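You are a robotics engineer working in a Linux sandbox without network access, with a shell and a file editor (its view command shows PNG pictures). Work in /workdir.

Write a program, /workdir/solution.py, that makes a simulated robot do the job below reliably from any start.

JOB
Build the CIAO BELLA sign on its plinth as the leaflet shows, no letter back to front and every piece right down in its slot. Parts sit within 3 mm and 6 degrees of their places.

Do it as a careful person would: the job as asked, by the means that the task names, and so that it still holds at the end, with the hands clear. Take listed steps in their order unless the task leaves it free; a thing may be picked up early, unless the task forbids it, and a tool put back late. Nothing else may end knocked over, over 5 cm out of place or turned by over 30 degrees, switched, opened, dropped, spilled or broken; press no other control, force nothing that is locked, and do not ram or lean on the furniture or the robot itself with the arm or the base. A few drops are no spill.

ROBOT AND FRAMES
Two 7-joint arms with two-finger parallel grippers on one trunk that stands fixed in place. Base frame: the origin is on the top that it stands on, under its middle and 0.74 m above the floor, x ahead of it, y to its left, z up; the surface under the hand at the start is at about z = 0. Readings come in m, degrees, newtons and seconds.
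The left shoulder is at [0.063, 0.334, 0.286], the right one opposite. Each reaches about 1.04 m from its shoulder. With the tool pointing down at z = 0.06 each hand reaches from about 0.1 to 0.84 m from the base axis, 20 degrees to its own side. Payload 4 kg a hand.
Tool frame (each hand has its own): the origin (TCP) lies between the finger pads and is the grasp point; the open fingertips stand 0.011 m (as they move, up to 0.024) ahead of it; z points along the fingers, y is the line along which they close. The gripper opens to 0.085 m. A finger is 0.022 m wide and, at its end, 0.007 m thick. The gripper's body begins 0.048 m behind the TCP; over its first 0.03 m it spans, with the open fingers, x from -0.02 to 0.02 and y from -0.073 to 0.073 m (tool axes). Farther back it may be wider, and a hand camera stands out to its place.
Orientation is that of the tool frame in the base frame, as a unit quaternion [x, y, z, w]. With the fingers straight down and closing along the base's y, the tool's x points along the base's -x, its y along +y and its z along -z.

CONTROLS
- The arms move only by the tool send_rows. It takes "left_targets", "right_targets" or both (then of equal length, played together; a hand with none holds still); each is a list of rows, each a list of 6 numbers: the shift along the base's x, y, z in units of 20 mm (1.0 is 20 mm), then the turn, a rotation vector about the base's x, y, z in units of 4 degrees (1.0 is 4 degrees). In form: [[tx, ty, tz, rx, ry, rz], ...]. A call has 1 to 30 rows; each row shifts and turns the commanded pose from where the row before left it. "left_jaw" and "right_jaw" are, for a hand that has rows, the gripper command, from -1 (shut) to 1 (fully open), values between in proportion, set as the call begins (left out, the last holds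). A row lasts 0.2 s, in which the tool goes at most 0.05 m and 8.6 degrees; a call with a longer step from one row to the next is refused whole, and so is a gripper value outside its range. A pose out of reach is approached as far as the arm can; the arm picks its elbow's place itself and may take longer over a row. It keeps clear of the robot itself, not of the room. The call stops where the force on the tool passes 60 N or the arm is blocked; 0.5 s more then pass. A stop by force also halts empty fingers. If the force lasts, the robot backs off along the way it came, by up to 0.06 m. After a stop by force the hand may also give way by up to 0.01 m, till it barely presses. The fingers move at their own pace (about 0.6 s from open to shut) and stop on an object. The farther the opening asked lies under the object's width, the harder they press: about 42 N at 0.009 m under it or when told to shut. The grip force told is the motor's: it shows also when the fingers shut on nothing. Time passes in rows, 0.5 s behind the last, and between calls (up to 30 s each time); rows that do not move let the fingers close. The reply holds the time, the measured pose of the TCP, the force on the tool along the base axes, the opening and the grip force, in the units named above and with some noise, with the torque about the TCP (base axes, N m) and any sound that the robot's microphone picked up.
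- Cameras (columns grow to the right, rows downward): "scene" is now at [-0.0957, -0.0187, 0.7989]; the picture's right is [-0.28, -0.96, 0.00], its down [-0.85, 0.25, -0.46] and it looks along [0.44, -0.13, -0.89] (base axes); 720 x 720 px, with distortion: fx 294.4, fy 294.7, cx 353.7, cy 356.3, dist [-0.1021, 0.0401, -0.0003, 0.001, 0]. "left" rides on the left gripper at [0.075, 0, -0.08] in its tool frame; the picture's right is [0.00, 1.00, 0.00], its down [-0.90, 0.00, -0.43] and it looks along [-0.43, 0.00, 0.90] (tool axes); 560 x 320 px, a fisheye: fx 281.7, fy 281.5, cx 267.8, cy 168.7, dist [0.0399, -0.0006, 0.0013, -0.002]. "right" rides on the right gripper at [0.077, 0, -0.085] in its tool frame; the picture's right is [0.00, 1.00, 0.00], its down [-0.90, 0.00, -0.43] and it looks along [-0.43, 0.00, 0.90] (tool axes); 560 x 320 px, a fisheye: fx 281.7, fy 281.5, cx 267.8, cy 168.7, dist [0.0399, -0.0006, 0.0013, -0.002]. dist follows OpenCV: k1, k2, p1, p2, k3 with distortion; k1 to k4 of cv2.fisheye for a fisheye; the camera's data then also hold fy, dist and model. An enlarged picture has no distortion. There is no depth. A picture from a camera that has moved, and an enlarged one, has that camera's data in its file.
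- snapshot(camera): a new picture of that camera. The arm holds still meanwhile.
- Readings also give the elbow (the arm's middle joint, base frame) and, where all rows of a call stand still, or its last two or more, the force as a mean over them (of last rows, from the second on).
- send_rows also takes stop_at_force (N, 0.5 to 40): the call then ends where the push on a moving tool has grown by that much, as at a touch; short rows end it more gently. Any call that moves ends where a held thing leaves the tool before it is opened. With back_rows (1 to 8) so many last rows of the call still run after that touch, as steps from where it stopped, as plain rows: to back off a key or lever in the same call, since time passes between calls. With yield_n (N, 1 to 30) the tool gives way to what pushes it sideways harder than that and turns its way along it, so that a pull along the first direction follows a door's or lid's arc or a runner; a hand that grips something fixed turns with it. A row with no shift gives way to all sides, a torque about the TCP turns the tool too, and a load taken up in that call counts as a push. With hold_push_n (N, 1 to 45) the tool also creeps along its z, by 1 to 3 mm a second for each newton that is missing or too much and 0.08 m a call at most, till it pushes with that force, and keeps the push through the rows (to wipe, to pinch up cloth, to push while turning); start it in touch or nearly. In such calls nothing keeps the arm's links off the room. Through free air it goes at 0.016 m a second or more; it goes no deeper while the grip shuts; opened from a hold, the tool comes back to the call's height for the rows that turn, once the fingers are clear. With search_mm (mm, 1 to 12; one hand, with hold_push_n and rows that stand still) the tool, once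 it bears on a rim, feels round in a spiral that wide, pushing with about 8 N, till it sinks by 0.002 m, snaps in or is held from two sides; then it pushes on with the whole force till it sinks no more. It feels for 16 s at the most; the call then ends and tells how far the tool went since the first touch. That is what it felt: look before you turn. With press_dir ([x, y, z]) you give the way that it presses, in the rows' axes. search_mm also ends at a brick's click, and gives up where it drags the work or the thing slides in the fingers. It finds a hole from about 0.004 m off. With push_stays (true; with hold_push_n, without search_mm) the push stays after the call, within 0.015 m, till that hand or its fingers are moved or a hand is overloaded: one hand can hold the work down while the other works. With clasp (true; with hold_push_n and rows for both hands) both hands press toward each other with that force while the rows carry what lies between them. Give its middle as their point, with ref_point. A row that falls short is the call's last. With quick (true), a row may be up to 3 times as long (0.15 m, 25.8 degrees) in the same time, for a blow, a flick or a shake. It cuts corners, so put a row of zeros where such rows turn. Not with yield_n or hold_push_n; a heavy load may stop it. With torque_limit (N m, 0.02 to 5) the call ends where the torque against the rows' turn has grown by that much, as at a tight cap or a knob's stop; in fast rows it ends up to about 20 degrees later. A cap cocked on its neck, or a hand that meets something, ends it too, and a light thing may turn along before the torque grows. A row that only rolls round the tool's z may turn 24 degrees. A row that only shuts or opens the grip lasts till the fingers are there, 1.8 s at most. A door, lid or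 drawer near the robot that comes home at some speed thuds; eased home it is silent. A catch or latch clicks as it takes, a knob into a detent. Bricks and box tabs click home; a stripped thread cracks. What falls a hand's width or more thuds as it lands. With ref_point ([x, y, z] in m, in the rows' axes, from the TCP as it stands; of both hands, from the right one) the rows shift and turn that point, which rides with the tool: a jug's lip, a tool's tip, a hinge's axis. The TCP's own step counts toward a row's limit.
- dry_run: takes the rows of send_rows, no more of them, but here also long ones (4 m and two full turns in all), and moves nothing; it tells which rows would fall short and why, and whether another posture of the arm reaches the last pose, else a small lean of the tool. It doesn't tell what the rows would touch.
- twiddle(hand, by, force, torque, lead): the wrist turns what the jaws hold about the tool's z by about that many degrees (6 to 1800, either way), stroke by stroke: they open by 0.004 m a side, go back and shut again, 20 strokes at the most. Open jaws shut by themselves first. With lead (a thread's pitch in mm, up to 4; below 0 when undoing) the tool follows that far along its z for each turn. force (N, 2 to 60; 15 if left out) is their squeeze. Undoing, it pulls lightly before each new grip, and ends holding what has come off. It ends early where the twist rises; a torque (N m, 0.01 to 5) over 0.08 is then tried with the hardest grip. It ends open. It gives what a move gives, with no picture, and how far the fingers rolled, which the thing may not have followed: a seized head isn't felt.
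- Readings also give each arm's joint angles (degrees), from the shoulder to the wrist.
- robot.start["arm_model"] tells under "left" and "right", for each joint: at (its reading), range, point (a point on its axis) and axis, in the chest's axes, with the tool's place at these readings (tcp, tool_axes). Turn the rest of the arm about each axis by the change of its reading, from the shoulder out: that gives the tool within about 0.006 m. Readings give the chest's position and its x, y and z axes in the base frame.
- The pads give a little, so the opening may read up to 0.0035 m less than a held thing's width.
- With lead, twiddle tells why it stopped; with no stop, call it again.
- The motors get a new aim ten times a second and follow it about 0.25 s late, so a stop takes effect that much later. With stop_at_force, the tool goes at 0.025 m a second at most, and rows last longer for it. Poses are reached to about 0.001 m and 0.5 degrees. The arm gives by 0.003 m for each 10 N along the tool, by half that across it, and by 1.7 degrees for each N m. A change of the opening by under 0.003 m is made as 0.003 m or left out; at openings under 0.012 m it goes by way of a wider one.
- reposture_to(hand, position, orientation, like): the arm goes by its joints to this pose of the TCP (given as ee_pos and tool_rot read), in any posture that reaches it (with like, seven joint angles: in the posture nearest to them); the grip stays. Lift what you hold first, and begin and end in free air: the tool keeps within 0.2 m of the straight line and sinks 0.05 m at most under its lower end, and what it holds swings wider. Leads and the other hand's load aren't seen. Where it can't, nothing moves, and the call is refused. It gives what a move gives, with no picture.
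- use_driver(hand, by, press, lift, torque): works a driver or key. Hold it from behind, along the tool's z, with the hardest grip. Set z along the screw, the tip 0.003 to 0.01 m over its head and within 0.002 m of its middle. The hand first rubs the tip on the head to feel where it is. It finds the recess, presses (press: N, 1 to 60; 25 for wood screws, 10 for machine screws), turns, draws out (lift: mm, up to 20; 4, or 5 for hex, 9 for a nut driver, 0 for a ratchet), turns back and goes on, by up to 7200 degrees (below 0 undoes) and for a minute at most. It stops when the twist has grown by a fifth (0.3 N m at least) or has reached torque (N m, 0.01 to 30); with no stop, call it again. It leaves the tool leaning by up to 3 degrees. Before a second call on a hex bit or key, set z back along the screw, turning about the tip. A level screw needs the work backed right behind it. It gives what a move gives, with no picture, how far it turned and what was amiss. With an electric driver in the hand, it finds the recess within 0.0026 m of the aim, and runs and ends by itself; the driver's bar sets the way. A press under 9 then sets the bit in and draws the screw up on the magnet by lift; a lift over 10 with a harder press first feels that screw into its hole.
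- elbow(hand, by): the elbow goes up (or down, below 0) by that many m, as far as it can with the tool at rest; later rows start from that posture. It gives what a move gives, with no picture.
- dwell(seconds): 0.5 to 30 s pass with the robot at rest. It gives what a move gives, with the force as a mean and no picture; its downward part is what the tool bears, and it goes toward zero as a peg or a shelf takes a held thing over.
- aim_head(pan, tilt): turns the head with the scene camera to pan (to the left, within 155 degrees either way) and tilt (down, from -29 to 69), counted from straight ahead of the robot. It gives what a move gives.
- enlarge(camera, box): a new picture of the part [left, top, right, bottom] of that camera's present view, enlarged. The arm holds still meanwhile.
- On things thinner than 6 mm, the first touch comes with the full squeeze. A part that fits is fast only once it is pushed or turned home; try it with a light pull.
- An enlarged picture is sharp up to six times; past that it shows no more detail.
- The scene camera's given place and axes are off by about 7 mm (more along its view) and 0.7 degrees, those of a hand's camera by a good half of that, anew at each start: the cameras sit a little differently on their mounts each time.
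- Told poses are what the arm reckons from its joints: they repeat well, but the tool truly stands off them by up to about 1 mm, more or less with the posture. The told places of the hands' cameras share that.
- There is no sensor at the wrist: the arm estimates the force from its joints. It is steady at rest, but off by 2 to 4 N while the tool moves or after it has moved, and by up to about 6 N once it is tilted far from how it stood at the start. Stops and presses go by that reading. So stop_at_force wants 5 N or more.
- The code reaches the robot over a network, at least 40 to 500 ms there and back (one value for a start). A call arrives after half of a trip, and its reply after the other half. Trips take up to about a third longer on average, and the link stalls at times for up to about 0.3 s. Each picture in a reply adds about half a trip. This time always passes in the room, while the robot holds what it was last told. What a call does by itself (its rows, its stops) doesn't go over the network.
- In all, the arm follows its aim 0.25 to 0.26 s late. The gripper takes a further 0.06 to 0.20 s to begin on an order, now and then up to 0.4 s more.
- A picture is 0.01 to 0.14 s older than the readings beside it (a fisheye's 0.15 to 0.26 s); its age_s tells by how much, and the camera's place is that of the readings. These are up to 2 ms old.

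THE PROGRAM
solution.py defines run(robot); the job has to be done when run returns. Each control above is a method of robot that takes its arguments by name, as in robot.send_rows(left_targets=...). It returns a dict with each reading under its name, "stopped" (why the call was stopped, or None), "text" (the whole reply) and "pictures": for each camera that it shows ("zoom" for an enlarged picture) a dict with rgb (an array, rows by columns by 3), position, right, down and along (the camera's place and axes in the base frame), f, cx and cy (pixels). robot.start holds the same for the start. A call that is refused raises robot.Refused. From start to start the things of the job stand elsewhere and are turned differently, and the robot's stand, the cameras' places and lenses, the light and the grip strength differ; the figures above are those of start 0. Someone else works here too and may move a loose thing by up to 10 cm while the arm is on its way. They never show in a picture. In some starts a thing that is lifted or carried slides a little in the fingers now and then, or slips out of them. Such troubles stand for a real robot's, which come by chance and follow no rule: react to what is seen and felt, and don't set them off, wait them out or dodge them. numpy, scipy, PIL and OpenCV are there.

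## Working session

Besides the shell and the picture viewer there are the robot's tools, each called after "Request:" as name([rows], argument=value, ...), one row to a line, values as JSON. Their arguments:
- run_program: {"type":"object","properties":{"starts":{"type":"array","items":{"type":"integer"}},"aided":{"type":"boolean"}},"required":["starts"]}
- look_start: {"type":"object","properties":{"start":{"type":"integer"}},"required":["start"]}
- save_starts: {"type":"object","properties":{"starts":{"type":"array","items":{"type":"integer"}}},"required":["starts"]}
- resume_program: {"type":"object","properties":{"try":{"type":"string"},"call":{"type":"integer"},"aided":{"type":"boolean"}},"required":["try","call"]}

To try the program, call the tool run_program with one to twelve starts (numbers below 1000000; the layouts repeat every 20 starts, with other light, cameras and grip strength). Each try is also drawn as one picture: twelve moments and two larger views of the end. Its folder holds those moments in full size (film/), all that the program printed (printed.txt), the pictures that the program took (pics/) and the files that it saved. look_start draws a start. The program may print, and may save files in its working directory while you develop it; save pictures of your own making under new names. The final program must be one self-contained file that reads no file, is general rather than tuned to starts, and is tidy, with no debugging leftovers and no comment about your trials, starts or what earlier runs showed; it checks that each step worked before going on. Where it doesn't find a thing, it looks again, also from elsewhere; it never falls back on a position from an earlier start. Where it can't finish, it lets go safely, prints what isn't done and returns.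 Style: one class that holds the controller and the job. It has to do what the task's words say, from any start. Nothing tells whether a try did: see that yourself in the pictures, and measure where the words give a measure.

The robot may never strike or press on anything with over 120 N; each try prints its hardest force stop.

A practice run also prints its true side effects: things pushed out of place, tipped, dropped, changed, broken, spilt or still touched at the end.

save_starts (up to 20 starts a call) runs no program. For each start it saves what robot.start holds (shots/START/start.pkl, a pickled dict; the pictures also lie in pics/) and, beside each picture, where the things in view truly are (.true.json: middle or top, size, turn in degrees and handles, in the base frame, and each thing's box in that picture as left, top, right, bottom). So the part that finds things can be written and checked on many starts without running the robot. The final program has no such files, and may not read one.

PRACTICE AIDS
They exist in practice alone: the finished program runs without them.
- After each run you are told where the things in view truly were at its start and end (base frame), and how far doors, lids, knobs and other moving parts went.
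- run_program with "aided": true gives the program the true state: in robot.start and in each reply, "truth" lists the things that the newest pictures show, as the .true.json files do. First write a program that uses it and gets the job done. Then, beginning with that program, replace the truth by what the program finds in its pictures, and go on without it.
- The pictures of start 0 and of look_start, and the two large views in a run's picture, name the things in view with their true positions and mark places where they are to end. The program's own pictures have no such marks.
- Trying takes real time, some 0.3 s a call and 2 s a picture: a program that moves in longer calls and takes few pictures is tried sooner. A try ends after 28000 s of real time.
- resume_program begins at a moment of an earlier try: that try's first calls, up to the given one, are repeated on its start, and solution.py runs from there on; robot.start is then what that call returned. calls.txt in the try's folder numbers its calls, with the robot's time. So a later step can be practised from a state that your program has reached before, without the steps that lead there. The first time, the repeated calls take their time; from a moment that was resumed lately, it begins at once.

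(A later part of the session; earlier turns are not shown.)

```bash
cd /workdir; cat src/c_vision.py
```

```text
    # Pictures.

    def look(self, camera, points=None):
        """An undistorted picture that just takes in some points, or all that a camera sees."""
        lens = self.lens[camera]
        size = np.array(lens["rgb"].shape[1::-1])
        middle = half = size / 2
        if points is not None:
            pixels = self.raw_pixels(camera, points)
            half = np.minimum(max(np.ptp(pixels, axis=0).max(), size[0] / 6), size) / 2
            middle = np.clip((pixels.min(axis=0) + pixels.max(axis=0)) / 2, half, size - half)
        corners = [int(value) for value in (*middle - half, *middle + half)]
        picture = self.robot.enlarge(camera=camera, box=corners)["pictures"]["zoom"]
        if camera == "scene":
            lens = lens | {key: picture[key] for key in ("position", "right", "down", "along")}
            self.lens[camera] = lens
        rgb = cv2.GaussianBlur(picture["rgb"].astype(np.float32), (0, 0), 0.8)
        return SimpleNamespace(
            camera=camera, told=told_pose(picture), error=estimate(IDENTITY, error(0.5, 0.1)),
            f=picture["f"], centre=np.array([picture["cx"], picture["cy"]]), rgb=rgb,
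            grey=grown((rgb.min(axis=2) > 0.7 * rgb.max(axis=2) - 6).astype(np.uint8), 1),
            solids=self.robot_solids(camera))

    def raw_pixels(self, camera, points):
        """About where a camera's own, distorted picture shows some points."""
        lens = self.lens[camera]
        told = self.tool(camera) @ self.camera_mount[camera] if camera in HANDS else told_pose(lens)
        local = moved(inv(told @ self.camera_error[camera].pose), points)
        angle = np.arctan2(norm(local[:, :2], axis=1, keepdims=True), local[:, 2:]).clip(0, 1.1)
        off_axis = angle if lens["model"] == "fisheye" else np.tan(angle)
        off_axis *= 1 + lens["dist"][0] * off_axis ** 2 + lens["dist"][1] * off_axis ** 4
        return unit(local[:, :2]) * off_axis * lens["f"] + (lens["cx"], lens["cy"])

    def robot_solids(self, camera):
        """What of the robot may stand in a camera's way."""
        solids = self.trunk_solids()
        for hand in HANDS:
            gripper = hand_solids(self.opening(hand))[:-5 if hand == camera else None]
            solids += self.arm_solids(hand, self.joints(hand)) + placed(self.tool(hand), gripper)
        margin = 0.5 * MM if camera in HANDS else 2.5 * MM
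        return [(pose, half, radius + margin) for pose, half, radius in solids]

    def eye(self, view):
        """The pose of the camera that took a picture, as far as it is known."""
        return view.told @ self.camera_error[view.camera].pose @ view.error.pose

    def project(self, view, points):
        return to_pixels(view, moved(inv(self.eye(view)), points))

    def in_frame(self, view, points):
        pixels = self.project(view, points)
        return np.all((pixels > 3) & (pixels < len(view.rgb) - 4), axis=1)

    def at_height(self, view, pixels, height):
        """The points at a height that pixels show."""
        eye = self.eye(view)
        rays = to_rays(view, pixels) @ eye[:3, :3].T
        return eye[:3, 3] + rays * (height - eye[2, 3]) / np.minimum(rays[..., 2:], -1e-3)

    def in_sight(self, view, points, pieces=()):
        """Which points are in a picture, behind neither the robot, the plinth, the leaflet nor
        one of the given pieces. The robot has no colour, so it is not where the picture has."""
        seen, eye = self.in_frame(view, points), self.eye(view)[:3, 3]
        columns, rows = self.project(view, points).clip(0, len(view.rgb) - 1).round().astype(int).T
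        grey = seen & (view.grey[rows, columns] > 0)
        seen[grey] = ~hidden(view.solids, points[grey], eye)
        things = [(pose, half, -0.001) for pose, half, _ in self.thing_solids(pieces)]
        return seen & ~hidden(things, points, eye) if things else seen

    # Fitting poses to the edges in pictures.

    def visible_edges(self, view, thing):
        """The edge points of a thing that a picture should show, and which are on its outline."""
        edges = thing.model.edges
        sight = unit(moved(inv(thing.pose), self.eye(view)[:3, 3]) - edges.point)
        first, second = (dot(normal, sight) > 0 for normal in (edges.first, edges.second))
        keep = (first != second) | (first & (dot(edges.first, edges.second) < 0.8))
        keep &= np.abs(dot(edges.along, sight)) < 0.96
        if thing.model.relief is not None:
            march = edges.point[:, None] + sight[:, None] * np.arange(1.5, 70, 1.5)[:, None] * MM
            keep &= ~inside(thing.model.relief, march).any(axis=1)
        keep[keep] = self.in_sight(view, moved(thing.pose, edges.point[keep]), self.others(thing))
        return subset(SimpleNamespace(**vars(edges), outline=first != second), keep)

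    def match_edges(self, view, thing, reach):
        """Seeks each edge point of a thing across its edge, within a reach (m). A point that is
        found gets the plane through the camera and the edge as seen."""
        edges = self.visible_edges(view, thing)
        if len(edges.point) == 0:
            return SimpleNamespace(point=NO_POINTS, plane=NO_POINTS, found=edges.outline, pixel=0)
        to_camera = inv(self.eye(view)) @ thing.pose
        pixels, ahead, away = (to_pixels(view, moved(to_camera, edges.point + 1e-4 * step))
                               for step in (0, edges.along, edges.away))
        along = unit(ahead - pixels)
        across = along[:, ::-1] * (1, -1)
        across *= np.where(dot(across, away - pixels) < 0, -1, 1)[:, None]
        pixel = np.median(moved(to_camera, edges.point)[:, 2]) / view.f
        stride = max(0.5, reach / pixel / 24)
        margin = int(np.ceil(2 / stride)) + 1
        count = int(max(reach / pixel, 2) / stride) + margin
        track = pixels[:, None] + across[:, None] * np.arange(-count, count + 1)[:, None] * stride
        profiles = sum(sampled(view.rgb, track + side * along[:, None]) for side in (-1.5, 0, 1.5))
        offset, found = edge_offsets(profiles / 3, margin, thing.colour, edges.outline)
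        seen = pixels + across * offset[:, None] * stride
        plane = unit(np.cross(to_rays(view, seen), to_rays(view, seen + along)))
        return SimpleNamespace(point=edges.point, plane=plane, found=found, pixel=pixel)

    def edge_equations(self, view, thing, match, free, tolerance):
        """How far matched edge points are off, and how that changes with the free estimates.
        Points that are off by much more than the tolerance count for little."""
        to_camera = inv(self.eye(view)) @ thing.pose
        own, plane = match.point[match.found], match.plane[match.found]
        seen, normal = moved(to_camera, own), plane @ to_camera[:3, :3]
        miss, noise = dot(seen, plane), np.hypot(0.7 * match.pixel, 0.4 * MM)
        weight = 1 / noise / (1 + (miss / max(tolerance, 0.7 * noise)) ** 2)
        by_thing = np.hstack([normal, np.cross(own, normal)])
        by_camera = -np.hstack([plane, np.cross(seen, plane)])
        slopes = [by_thing * (item is thing)
                  + by_camera * (item is view.error or item is self.camera_error[view.camera])
                  for item in free]
        return np.hstack(slopes) * weight[:, None], miss * weight

    def fit(self, views, things, free, reaches):
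        """Corrects the free estimates till the things lie on their edges in the pictures.
        The reaches (mm) say how far the edges are sought, round after round."""
        for reach in np.array(reaches) * MM:
            sightings = [(view, thing, self.match_edges(view, thing, reach))
                         for view, thing in product(views, things)]
            for tolerance in reach * np.array([0.8, 0.4, 0.25]):
                strays = [item.weight @ to_twist(inv(item.prior) @ item.pose) for item in free]
                equations = [(block_diag(*(item.weight for item in free)), np.concatenate(strays))]
                equations += [self.edge_equations(*seen, free, tolerance) for seen in sightings]
                slopes, misses = map(np.concatenate, zip(*equations))
                steps = np.linalg.solve(slopes.T @ slopes, -slopes.T @ misses)
                for item, step in zip(free, steps.reshape(-1, 6)):
                    item.pose = item.pose @ from_twist(step)

    def agreement(self, view, thing):
        """The share of a thing's visible edge points that lie on an edge in a picture."""
        match = self.match_edges(view, thing, 1.2 * MM)
        miss = dot(moved(inv(self.eye(view)) @ thing.pose, match.point), match.plane)
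        close = match.found & (np.abs(miss) < 0.5 * MM + 0.5 * match.pixel)
        return close.sum() / max(len(close), 25)

    # Finding the table, the plinth, the leaflet and the holders.

    def from_above(self, view, image, xs, ys, height):
        """An image laid out over the points of a level grid, with NaN where they are hidden."""
        grid = np.stack(np.broadcast_arrays(xs[:, None], ys, height), axis=-1)
        coarse = grid[1::3, 1::3]
        seen = self.in_sight(view, coarse.reshape(-1, 3)).reshape(coarse.shape[:2])
        seen = cv2.resize(seen.astype(np.uint8), grid.shape[1::-1], interpolation=cv2.INTER_NEAREST)
        return np.where(seen, sampled(image, self.project(view, grid), np.nan), np.nan)

    def best_place(self, view, pairs, low, high, headings, cell, taken=()):
        """The pose on the table, between two corners, at which the first point of each pair looks
        whiter than the second, and the share of pairs for which it does."""
        pad = int(norm(pairs[..., :2], axis=-1).max() / cell) + 2
        counts = (np.subtract(high, low) / cell).astype(int) + 1
        xs, ys = (start + np.arange(-pad, count + pad) * cell for start, count in zip(low, counts))
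        whiteness = np.log(view.rgb.min(axis=2) + 10)
        heights = pairs[..., 2].round(4)
        layers = {z: self.from_above(view, whiteness, xs, ys, z + 0.0005)
                  for z in np.unique(heights)}
        places = np.stack(np.broadcast_arrays(xs[pad:-pad, None], ys[pad:-pad], 0), axis=-1)
        vacant = np.all([norm(places - pose[:3, 3], axis=2) > 0.125 for pose in taken], axis=0)
        results = []
        for angle in headings:
            score = np.zeros(counts, np.float32)
            cells = np.rint(moved(turn("z", angle), pairs)[..., :2] / cell).astype(int) + pad
            for pair, levels in zip(cells, heights):
                white, dark = (layers[z][i:i + counts[0], j:j + counts[1]]
                               for (i, j), z in zip(pair, levels))
                score += cv2.patchNaNs(white - dark, 0).clip(-0.2, 0.4)
            score = cv2.GaussianBlur(score, (0, 0), 0.8) * vacant / 0.4 / len(pairs)
            best = np.unravel_index(np.argmax(score), counts)
            results.append((shift(*places[best]) @ turn("z", angle), score[best]))
        return max(results, key=lambda result: result[1])

    def anywhere(self, view, pairs, headings, cell, taken=()):
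        low, high = (0.05, self.table.right + 0.05), (self.table.far - 0.1, self.table.left - 0.05)
        return self.best_place(view, pairs, low, high, headings, cell, taken)

    def find_table(self, view):
        """Finds how far the wooden top reaches ahead and to either side."""
        xs, ys = np.arange(0.1, 1.1, 0.01), np.arange(-1.2, 1.2, 0.01)
        wood = self.from_above(view, colour_share(view.rgb, "wood"), xs, ys, 0.001)

        def first_bare(rows, places):
            bare = np.nansum(rows, axis=1) < 0.15 * np.sum(np.isfinite(rows), axis=1)
            runs = np.flatnonzero(np.convolve(bare, np.ones(4), "valid") == 4)
            return places[runs[0] if len(runs) else -1]

        left, right = (first_bare(wood[5:50].T[side], ys[side])
                       for side in (np.s_[120:], np.s_[120::-1]))
        far = first_bare(wood[:, (ys > right) & (ys < left)], xs)
        require(far > 0.4 and left - right > 0.6, "the table is not in sight")
        self.table = SimpleNamespace(far=far, left=left, right=right)

    def find_plinth(self, view):
        """Seeks the plinth all over the table."""
        before, self.plinth = self.plinth, None
        plinth = SimpleNamespace(model=plinth_model(), colour="white")
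        pose, score = self.anywhere(view, plinth.model.pairs, np.arange(-136, -43, 2), 0.003)
        self.plinth = plinth if score > 0.3 else before
        require(self.plinth is plinth, "the plinth is not in sight")
        expect(plinth, estimate(pose, error((10, 10, 1), (0.2, 0.2, 3))))
        self.fit([view], [plinth], [plinth], (6, 4, 3))
        self.carry_along()

    def seat(self, slot):
        return self.plinth.pose @ slot_pose(*slot)

    def carry_along(self):
        """Keeps the pieces that are in their slots with the plinth."""
        for piece in self.pieces:
            if piece.slot:
                piece.pose = self.seat(piece.slot)

    def find_leaflet(self, view):
        self.leaflet = None
        pose, score = self.anywhere(view, leaflet_pairs(), np.arange(-130, -49, 2), 0.004)
        self.leaflet = pose if score > 0.15 else None

    def find_holders(self, view):
        self.holders = []
        for _ in range(2):
            pose, score = self.anywhere(view, holder_pairs(), range(0, 180, 4), 0.004, self.holders)
            if score > 0.15:
                self.holders.append(pose)

    def support(self, point):
        """The height of the surface under a point."""
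        solids = self.holder_solids() + placed(self.plinth.pose, self.plinth.model.solids)
        return max([0] + [pose[2, 3] + half[2] for pose, half, _ in solids
                          if np.all(np.abs(moved(inv(pose), point)[:2]) < half[:2])])

    # Recognising a piece.

    def window(self, view, spot, colour, pixel, ignore=None):
        """The part of a picture round a spot, at a given size of pixel (m): where it plainly shows
        whether a piece of a colour is there, and where it shows one. Known pieces are left out."""
        size, eye = int(0.18 / pixel), self.eye(view)
        local = moved(inv(eye), spot)
        part = SimpleNamespace(f=local[2] / pixel, centre=size / 2 - local[:2] / pixel, size=size,
                               into=inv(eye))
        rays = to_rays(part, np.stack(np.meshgrid(*[np.arange(size)] * 2), axis=-1))
        rgb = sampled(view.rgb, to_pixels(view, rays))
        coarse = raised(moved(eye, rays[2::4, 2::4] * local[2]), eye[:3, 3], spot[2])
        seen = self.in_sight(view, coarse.reshape(-1, 3)).reshape(coarse.shape[:2]).astype(np.uint8)
        blocked = 1 - cv2.resize(seen, (size, size), interpolation=cv2.INTER_NEAREST)
        for other in set(PIECE_COLOURS) - {colour}:
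            blocked |= grown((colour_share(rgb, other) > 0.5).astype(np.uint8), 1)
        for piece in self.others(ignore):
            if norm(piece.pose[:3, 3] - spot) < 0.25:
                blocked |= grown(silhouette(piece.model, part.into @ piece.pose, part, size), 1)
        part.colour = colour_share(rgb, colour) * (1 - blocked)
        otherwise = ramp(rgb.max(axis=2), *DARK) - colour_share(rgb, colour, gloss=1.35)
        part.open = (part.colour + otherwise * (1 - blocked)).astype(np.float32)
        return part

    def misfit(self, view, piece):
        """The pixels that speak against a piece being where it is thought to be, as a share of
        those that it should cover, and how much of it is in sight."""
        part = self.window(view, middle_of(piece), piece.colour, 0.7 * MM, piece)
        shape = silhouette(piece.model, part.into @ piece.pose, part, part.size)
        hull = cv2.fillConvexPoly(np.zeros_like(shape), cv2.convexHull(cv2.findNonZero(shape)), 1)
        lacking = np.sum((1 - grown(1 - shape, 1)) * (part.open - part.colour))
        spilt = np.sum((grown(hull, 5) - grown(shape, 1)) * part.colour)
        shown = np.sum(shape * part.open)
        return (lacking + spilt) / (shown + 1), shown / shape.sum()

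    def judge(self, views, piece):
        """Notes how much some pictures speak against a piece, and how much of it they show."""
        misfits, shown = np.transpose([self.misfit(view, piece) for view in views])
        doubts = misfits + [0.5 * (1 - self.agreement(view, piece)) for view in views]
        piece.doubt, piece.shown = np.average(doubts, weights=shown + 1e-6), shown.max()

    def refit(self, views, piece, guesses):
        """Fits a piece from one guess after another till it clearly suits some pictures, and
        keeps the best fit. The first guess has the benefit of the doubt."""
        results = []
        for guess in guesses:
            expect(piece, guess)
            self.fit(views, [piece], [piece], (6, 4, 3, 2, 1.2))
            self.judge(views, piece)
            results.append((piece.doubt + 0.03 * bool(results), SimpleNamespace(**vars(piece))))
            if piece.doubt < CLEAR_DOUBT:
                break
        expect(piece, min(results, key=lambda result: result[0])[1])

    def matches(self, view, spot, kind, stances):
        """Slides silhouettes over the picture round a spot. Yields a score and a pose for each
        stance, which gives a piece's turn and height."""
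        colour, shape = kind.split()
        model, border = self.models[shape], 24
        part, pixel = self.window(view, spot, colour, 1.5 * MM), self.project(view, spot)
        for stance in stances:
            middle = moved(stance, model.middle)
            pose = shift(*self.at_height(view, pixel, middle[2]) - middle) @ stance
            drawn = silhouette(model, part.into @ pose, part, part.size)
            drawn = drawn[border:-border, border:-border].astype(np.float32)
            score = (cv2.matchTemplate(part.colour, 2.5 * drawn - grown(drawn, 3) / 2, cv2.TM_CCORR)
                     - cv2.matchTemplate(part.open, drawn, cv2.TM_CCORR))
            _, best, _, place = cv2.minMaxLoc(score)
            there = pixel + (np.array(place) - border) * view.f / part.f
            yield best, shift(*self.at_height(view, there, middle[2]) - middle) @ stance

    def stances(self, model, spot, attitude):
        """The turns and heights at which a piece may be found at a spot."""
        ground, round_trip = self.support(spot), 180 if model.symmetric else 360
        if attitude == "upright":
            return [shift(z=max(TAB, ground)) @ turn("z", angle)
                    for angle in range(0, round_trip, 15)]
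        if attitude == "flat":
            angles = product(range(0, 360, 15), range(90, round_trip, 180), [0])
        else:
            angles = product(range(0, round_trip, 20), range(-70, 71, 20), range(0, 360, 20))
        return [rested(model, turn("z", a) @ turn("x", b) @ turn("y", c), ground)
                for a, b, c in angles]

    def recognise(self, view, spot, kinds, attitude):
        """The pieces in an attitude that a patch of colour might be, fitted to a picture."""
        starts, spread, handicap = ATTITUDES[attitude]
        candidates = []
        for kind in kinds:
            colour, shape = kind.split()
            model, taken = self.models[shape], []
            matches = self.matches(view, spot, kind, self.stances(model, spot, attitude))
            for score, pose in sorted(matches, key=lambda match: -match[0]):
                if len(taken) < starts and all(turned(model, pose, other) > 35 for other in taken):
                    taken.append(pose)
                    candidates.append((score, pose, SimpleNamespace(
                        kind=kind, colour=colour, model=model, slot=None, sure=False)))
        candidates.sort(key=lambda candidate: -candidate[0])
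        for score, pose, piece in candidates[:starts + 4]:
            if score > 0.55 * candidates[0][0]:
                self.refit([view], piece, [on_ground(piece.model, pose, error(*spread))])
                piece.doubt += handicap
                yield piece
```

```bash
cd /workdir; cat src/d_search.py src/e_plan.py
```

```text
    # Taking stock.

    def forget(self, piece):
        self.pieces = self.others(piece)

    def lose(self, piece, how):
        """Gives up on what is known of a piece, and on the step in hand."""
        self.forget(piece)
        self.lost_at = middle_of(piece)
        raise RuntimeError(f"the {piece.kind} {how}")

    def loose(self, kind):
        return [piece for piece in self.pieces
                if piece.kind == kind and piece.sure and piece.slot is None]

    def missing(self):
        return KINDS - Counter(piece.kind for piece in self.pieces if piece.sure)

    def is_filled(self, slot):
        return any(piece.slot == slot for piece in self.pieces)

    def is_seated(self, piece, slot, tolerance=0.0025):
        seat = self.seat(slot)
        return apart(seat, piece.pose)[0] < tolerance and turned(piece.model, seat, piece.pose) < 4

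    def patches(self, view):
        """The (colour, spot) of patches on the table that no known piece accounts for."""
        size, eye = len(view.rgb), self.eye(view)
        unexplained = np.ones((size, size), np.uint8)
        for piece in self.pieces:
            depth = moved(inv(eye), piece.pose[:3, 3])[2]
            if depth > 0.08:
                shape = silhouette(piece.model, inv(eye) @ piece.pose, view, size)
                unexplained[grown(shape, int(4 * MM * view.f / depth) + 2) > 0] = 0
        for colour in PIECE_COLOURS:
            mask = unexplained * (colour_share(view.rgb, colour) > 0.6)
            _, labels, stats, _ = cv2.connectedComponentsWithStats(mask)
            areas = stats[:, cv2.CC_STAT_AREA]
            thickness = cv2.distanceTransform(mask, cv2.DIST_L2, 3)
            for label in np.flatnonzero(areas[1:] > 15) + 1:
                core = np.unravel_index(np.argmax(thickness * (labels == label)), mask.shape)
                ray = (self.at_height(view, np.flip(core), z) for z in np.arange(0.13, 0.02, -0.01))
                spot = next(point for point in ray if point[2] < self.support(point) + 0.035)
                pixel = moved(inv(eye), spot)[2] / view.f
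                if (areas[label] * pixel ** 2 > 150 * MM ** 2 and thickness[core] * pixel > 3.5 * MM
                        and pixel < 4 * MM and -0.12 < spot[0] < self.table.far
                        and self.table.right < spot[1] < self.table.left
                        and self.in_sight(view, spot[None])[0]):
                    yield colour, spot

    def identify(self, view, spot, colour):
        """Adds the piece that a patch of colour most likely is. It is sure if no other piece or
        pose suits the picture nearly as well, and a leaning one only when seen from close by."""
        candidates = []
        for attitude in ATTITUDES:
            kinds = self.missing() if attitude == "leaning" else KINDS
            if all(piece.doubt > CLEAR_DOUBT for piece in candidates):
                candidates += self.recognise(
                    view, spot, [kind for kind in kinds if kind.startswith(colour)], attitude)
        if not candidates:
            return
        best = min(candidates, key=lambda piece: piece.doubt)
        rivals = [piece.doubt - 0.07 for piece in candidates
                  if piece.kind != best.kind or turned(best.model, piece.pose, best.pose) > 25]
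        best.sure = (best.doubt < min([SURE_DOUBT] + rivals) and best.shown > 0.6
                     and (is_level(best.pose) or view.camera in HANDS))
        if best.sure and self.loose(best.kind) and not self.missing()[best.kind]:
            self.forget(self.loose(best.kind)[0])
        for kind, slot in LEAFLET_ORDER:
            if best.sure and kind == best.kind and self.is_seated(best, slot, 0.004):
                best.slot = slot
        self.pieces.append(best)

    def scan(self, wide):
        """Compares a wide picture with the pieces known: forgets those that are gone, and takes
        a closer look at whatever is new."""
        for piece in self.pieces:
            if self.in_sight(wide, middle_of(piece)[None])[0]:
                misfit, shown = self.misfit(wide, piece)
                if misfit > LOST_DOUBT and shown > 0.4:
                    self.forget(piece)
        tried, close = [], None
        for _ in range(2 * len(LEAFLET_ORDER)):
            fresh = ((colour, spot) for colour, spot in self.patches(wide)
                     if all(norm(spot - other) > 0.025 for other in tried))
            colour, spot = next(fresh, (None, None))
            if colour is None:
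                return
            tried.append(spot)
            if close is None or not self.in_frame(close, ball(spot, 0.05)).all():
                close = self.look(wide.camera, ball(spot, 0.11))
            self.identify(close, spot, colour)

    def vantages(self, hand, target, azimuth):
        """Postures from which a hand's camera sees a point, from as near to a side as may be."""
        obstacles, blocking = self.obstacles(hand), self.trunk_solids() + self.thing_solids()
        for aside, elevation, distance in product(
                (0, 25, -25, 50, -50), (55, 68, 40, 80), (0.24, 0.33)):
            camera = (shift(*target) @ turn("z", azimuth + aside - 90) @ turn("x", 90 + elevation)
                      @ shift(z=-distance))
            pose = camera @ inv(self.camera_mount[hand])
            joints = self.posture(hand, pose)
            if (joints is not None and not hidden(blocking, target[None], camera[:3, 3])[0]
                    and self.clearance(hand, pose, self.opening(hand), obstacles) > 0.02):
                yield joints

    def go_and_see(self, hands, target, azimuths):
        """Brings a hand's camera to where it sees a point. Returns the hand, or None."""
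        for hand, azimuth in product(hands, azimuths):
            goals = islice(self.vantages(hand, target, azimuth), 3)
            if any(self.send(hand, goal) for goal in goals):
                return hand
        return None

    def inspect(self, target, azimuths, piece=None):
        """Looks round a point with the nearer hand, afresh at a piece that is in doubt. Returns
        the picture, or None."""
        hand = self.go_and_see(HANDS if target[1] > 0 else HANDS[::-1], target, azimuths)
        if hand is None:
            return None
        self.forget(piece)
        view = self.look(hand, ball(target, 0.16))
        self.scan(view)
        return view

    def overview(self):
        table = self.table
        return self.look("scene", list(product((0, table.far), (table.left, table.right), [0])))

    def survey(self):
        """Looks over the table with the scene camera while both arms are out of the way."""
        require(all([self.rest(hand) for hand in HANDS]), "an arm could not get out of the way")
        if self.table is None:
            self.find_table(self.look("scene"))
        wide = self.overview()
        if self.plinth is None or self.agreement(wide, self.plinth) < 0.6:
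            self.find_plinth(wide)
        self.find_leaflet(wide)
        self.find_holders(wide)
        return wide

    def take_stock(self, kinds):
        """Finds where the pieces are. While one of some kinds lacks, the hands look at whatever
        is in doubt, and then into the places that no picture has shown."""
        def lacking(colour=""):
            return any(self.missing()[kind] for kind in kinds if kind.startswith(colour))

        def clear_up_doubts():
            for aside in (20, -35, 90):
                for piece in self.pieces:
                    if (not piece.sure and lacking(piece.colour)
                            and any(piece is known for known in self.pieces)):
                        sides = heading(piece.pose) + aside + np.array([90, -90])
                        self.inspect(middle_of(piece), sides, piece)

        wide = self.survey()
        self.scan(wide)
        for hand in HANDS:
            if lacking():
                self.scan(self.look(hand))
        clear_up_doubts()
        unseen = self.spots(0.05, 0.02)
        unseen = np.vstack([self.lost_at, unseen[~self.in_sight(wide, unseen, self.pieces)]])
        for _ in range(12):
            if not lacking() or len(unseen) == 0:
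                break
            target = np.r_[unseen[0, :2], self.support(unseen[0]) + 0.03]
            view = self.inspect(target, (180, 90, -90, 0))
            reach = norm((unseen - target)[:, :2], axis=1)
            unseen = unseen[np.argsort(reach)][np.sort(reach) > 0.06]
            if view:
                unseen = unseen[~self.in_sight(view, unseen)]
                clear_up_doubts()
        if not self.missing():
            self.pieces = [piece for piece in self.pieces if piece.sure]

    def spots(self, pitch, room):
        """Points just over the bare table that have some room round them."""
        xs = np.arange(-0.06, self.table.far, pitch)
        ys = np.arange(self.table.right + 0.02, self.table.left, pitch)
        spots = np.array(list(product(xs, ys, [TAB])))
        solids = self.thing_solids() + self.holder_solids() + self.trunk_solids()
        return spots[distances(stacked(solids), spots).min(axis=0) > room]

    # Learning how the cameras sit.

    def plinth_view(self):
        corners = 1.15 * skin(self.plinth.model.solids, 1)
        return self.look("scene", moved(self.plinth.pose, corners))

    def register(self, view):
        """Shifts a picture's own error so that it shows the plinth where that is thought to be."""
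        plinth, self.plinth = self.plinth, None
        middle, guesses = plinth.pose[:2, 3], []
        for height in np.linspace(-0.024, 0.024, 7):
            pose, _ = self.best_place(
                view, plinth.model.pairs + (0, 0, height), middle - 0.04, middle + 0.04,
                heading(plinth.pose) + np.arange(-2, 3), 0.002)
            guess = SimpleNamespace(**vars(plinth))
            expect(guess, estimate(shift(z=height) @ pose, error(10, 1)))
            self.fit([view], [guess], [guess], (4, 3, 2, 1.2, 1.2))
            guesses.append(guess)
        seen = max(guesses, key=lambda guess: self.agreement(view, guess))
        view.error.pose = inv(self.eye(view)) @ plinth.pose @ inv(seen.pose) @ self.eye(view)
        self.plinth = plinth
        return view

    def calibrate(self):
        """Corrects the cameras' poses by pictures of the plinth taken from several sides."""
        level = shift(*self.plinth.pose[:2, 3]) @ turn("z", heading(self.plinth.pose))
        expect(self.plinth, estimate(level, error((15, 15, 0.5), (0.1, 0.1, 3))))
        views = [self.register(self.plinth_view())]
        for hand in HANDS:
            for x, azimuths in ((0.05, (-35, 35)), (-0.06, (-90, 90)), (0, (-145, 145))):
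                target = moved(level, (x, 0, 0.1))
                if self.go_and_see([hand], target, np.add(azimuths, heading(level))):
                    views.append(self.register(self.look(hand, ball(target, 0.14))))
            self.rest(hand)
        again = self.plinth_view()
        again.error = views[0].error
        require(self.agreement(again, self.plinth) > 0.7, "the plinth has moved")
        views = [view for view in views if self.agreement(view, self.plinth) > 0.7]
        require({view.camera for view in views} == set(self.camera_error),
                "a camera does not see the plinth")
        errors = [*self.camera_error.values(), *(view.error for view in views)]
        self.fit(views, [self.plinth], [self.plinth, *errors], (3, 2, 1.5, 1))

    # Choosing a grasp.

    def stroke_cost(self, hand, low, width, obstacles):
        """What it costs to grip or let go at a pose and rise from it: little where gaps and joints
        have room to spare, and without bound where they have none."""
        if lean(low) < 180 - TOOL_LEAN:
            return np.inf
        poses = [backed(low, share * ARRIVAL) for share in (0, 0.25, 0.55, 1)]
        postures = [self.posture(hand, pose) for pose in poses]
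        if any(joints is None for joints in postures):
            return np.inf
        gap = np.inf
        for pose, opening in [(low, width)] + [(pose, width + SPARE) for pose in poses]:
            gap = min(gap, self.clearance(hand, pose, opening, obstacles))
            if gap < 0.002:
                return np.inf
        play = np.delete(np.minimum(postures - JOINT_LOW, JOINT_HIGH - postures), 2, axis=1).min()
        reach = norm((low[:3, 3] - self.arms[hand].shoulder)[:2])
        return 2 * ramp(gap, 0.008, 0.002) + ramp(play, 15, 0) + reach

    def holds(self, piece, options, grasps):
        """The ways in which a hand can hold a piece in one of some (cost, pose), cheapest first."""
        holds = []
        for hand in HANDS:
            obstacles = self.obstacles(hand, piece)
            for grasp, (cost, pose) in product(grasps, options):
                cost += self.stroke_cost(hand, pose @ grasp.pose, grasp.width, obstacles)
                if cost < np.inf:
                    holds.append(SimpleNamespace(cost=cost + grasp.cost, hand=hand, grasp=grasp,
                                                 pose=pose))
        return sorted(holds, key=lambda hold: hold.cost)

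    def seats(self, piece, slot):
        """The (cost, pose) in which a piece reads properly in a slot. A letter that looks the
        same from behind had better keep the face that it shows to the robot."""
        seat = self.seat(slot)
        if not piece.model.symmetric:
            return [(0, seat)]
        return [(facing_cost(piece, piece.pose, option), option)
                for option in (seat, seat @ turn("z", 180))]

    def free_spots(self, piece):
        """Places in plain view where a piece can be put down, roomy and near ones first."""
        spots = self.spots(0.04, 0.05)
        spots = spots[(spots[:, 0] > 0.13) & (spots[:, 1] > self.table.right + 0.1)
                      & (spots[:, 1] < self.table.left - 0.1)]
        solids = self.thing_solids(self.others(piece)) + self.holder_solids() + self.trunk_solids()
        spots = spots[~hidden(solids, spots, np.array(self.lens["scene"]["position"]))]
        room = distances(stacked(solids), spots).min(axis=0, initial=0.09)
        remoteness = norm(spots - middle_of(piece), axis=1) + norm(spots - (0.3, 0, 0), axis=1)
        taken = []
        for i in np.argsort(0.06 * remoteness - room):
            if room[i] > 0.05 and all(norm(spots[i] - other) > 0.07 for other in taken):
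                taken.append(spots[i])
        return taken

    def parkings(self, piece, picks, stances, onward=()):
        """Plans that put a piece down on the table with one of some holds, in one of some
        stances, and so that one of the onward holds can take it from there."""
        obstacles = {hand: self.obstacles(hand, piece) for hand in HANDS}

        def cheapest(holds, pose):
            upright = (hold for hold in holds if lean(pose @ hold.grasp.pose) > 180 - TOOL_LEAN)
            for hold in islice(upright, 8):
                cost = self.stroke_cost(hold.hand, pose @ hold.grasp.pose, hold.grasp.width,
                                        obstacles[hold.hand])
                if cost < np.inf:
                    return hold.cost + cost, hold
            return np.inf, None

        plans = []
        for count, spot in enumerate(self.free_spots(piece)):
            if plans and count >= 4:
                break
            for stance, angle in product(stances, range(0, 360, 30)):
                pose = shift(*spot) @ turn("z", angle) @ stance @ shift(*-piece.model.middle)
                pose = rested(piece.model, pose)
                first, pick = cheapest(picks, pose)
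                second, later = cheapest(onward, pose) if pick and onward else (0, pick)
                if later:
                    cost = 1.5 + first + second + facing_cost(piece, pose, later.pose)
                    plans.append(plan_for(piece, pick, pose, None, cost))
        return plans

    def has_way(self, plan):
        """Whether there is a clear way on which to carry a piece as planned."""
        hand, piece, grasp = plan.hand, plan.piece, plan.grasp
        start, end = (backed(pose @ grasp.pose, ARRIVAL) for pose in (piece.pose, plan.pose))
        return self.route(hand, start, self.posture(hand, start), self.posture(hand, end),
                          grasp.width, self.obstacles(hand, piece),
                          moved(inv(grasp.pose), piece.model.skin)) is not None

    def best(self, plans):
        """The cheapest few of some plans that can be carried out."""
        cheap = sorted(plans, key=lambda plan: plan.cost)[:10]
        return list(islice(filter(self.has_way, cheap), 3))

    def plans(self, piece, slot):
        """Ways to get a piece into a slot. Where no one grasp does that well, it is stood on the
        table, or else laid where it can be stood up, or else toppled there."""
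        model, here = piece.model, [(0, piece.pose)]
        picks = self.holds(piece, here, model.face_grasps)
        puts = self.holds(piece, self.seats(piece, slot), model.face_grasps)
        plans = self.best(
            plan_for(piece, pick, put.pose, slot, pick.cost + put.cost - put.grasp.cost)
            for pick, put in product(picks, puts)
            if pick.hand == put.hand and pick.grasp is put.grasp)
        if puts and all(plan.cost > DETOUR_COST for plan in plans):
            picks += self.holds(piece, here, model.other_grasps)
            picks.sort(key=lambda hold: hold.cost)
            plans += self.best(self.parkings(piece, picks, [IDENTITY], puts))
        if puts and not plans:
            righting = [SimpleNamespace(cost=grasp.cost, hand=hand, grasp=grasp, pose=IDENTITY)
                        for grasp, hand in product(model.other_grasps, HANDS)
                        if lean(grasp.pose) > 180 - TOOL_LEAN]
            flat = [turn("x", 90), turn("x", -90)]
            askew = [frame((0, 0, 0), piece.pose[:3, :3]) @ turn("x", angle) for angle in (25, -25)]
            plans = (self.best(self.parkings(piece, picks, flat, righting))
                     or self.best(self.parkings(piece, picks, askew)))
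        return plans
```

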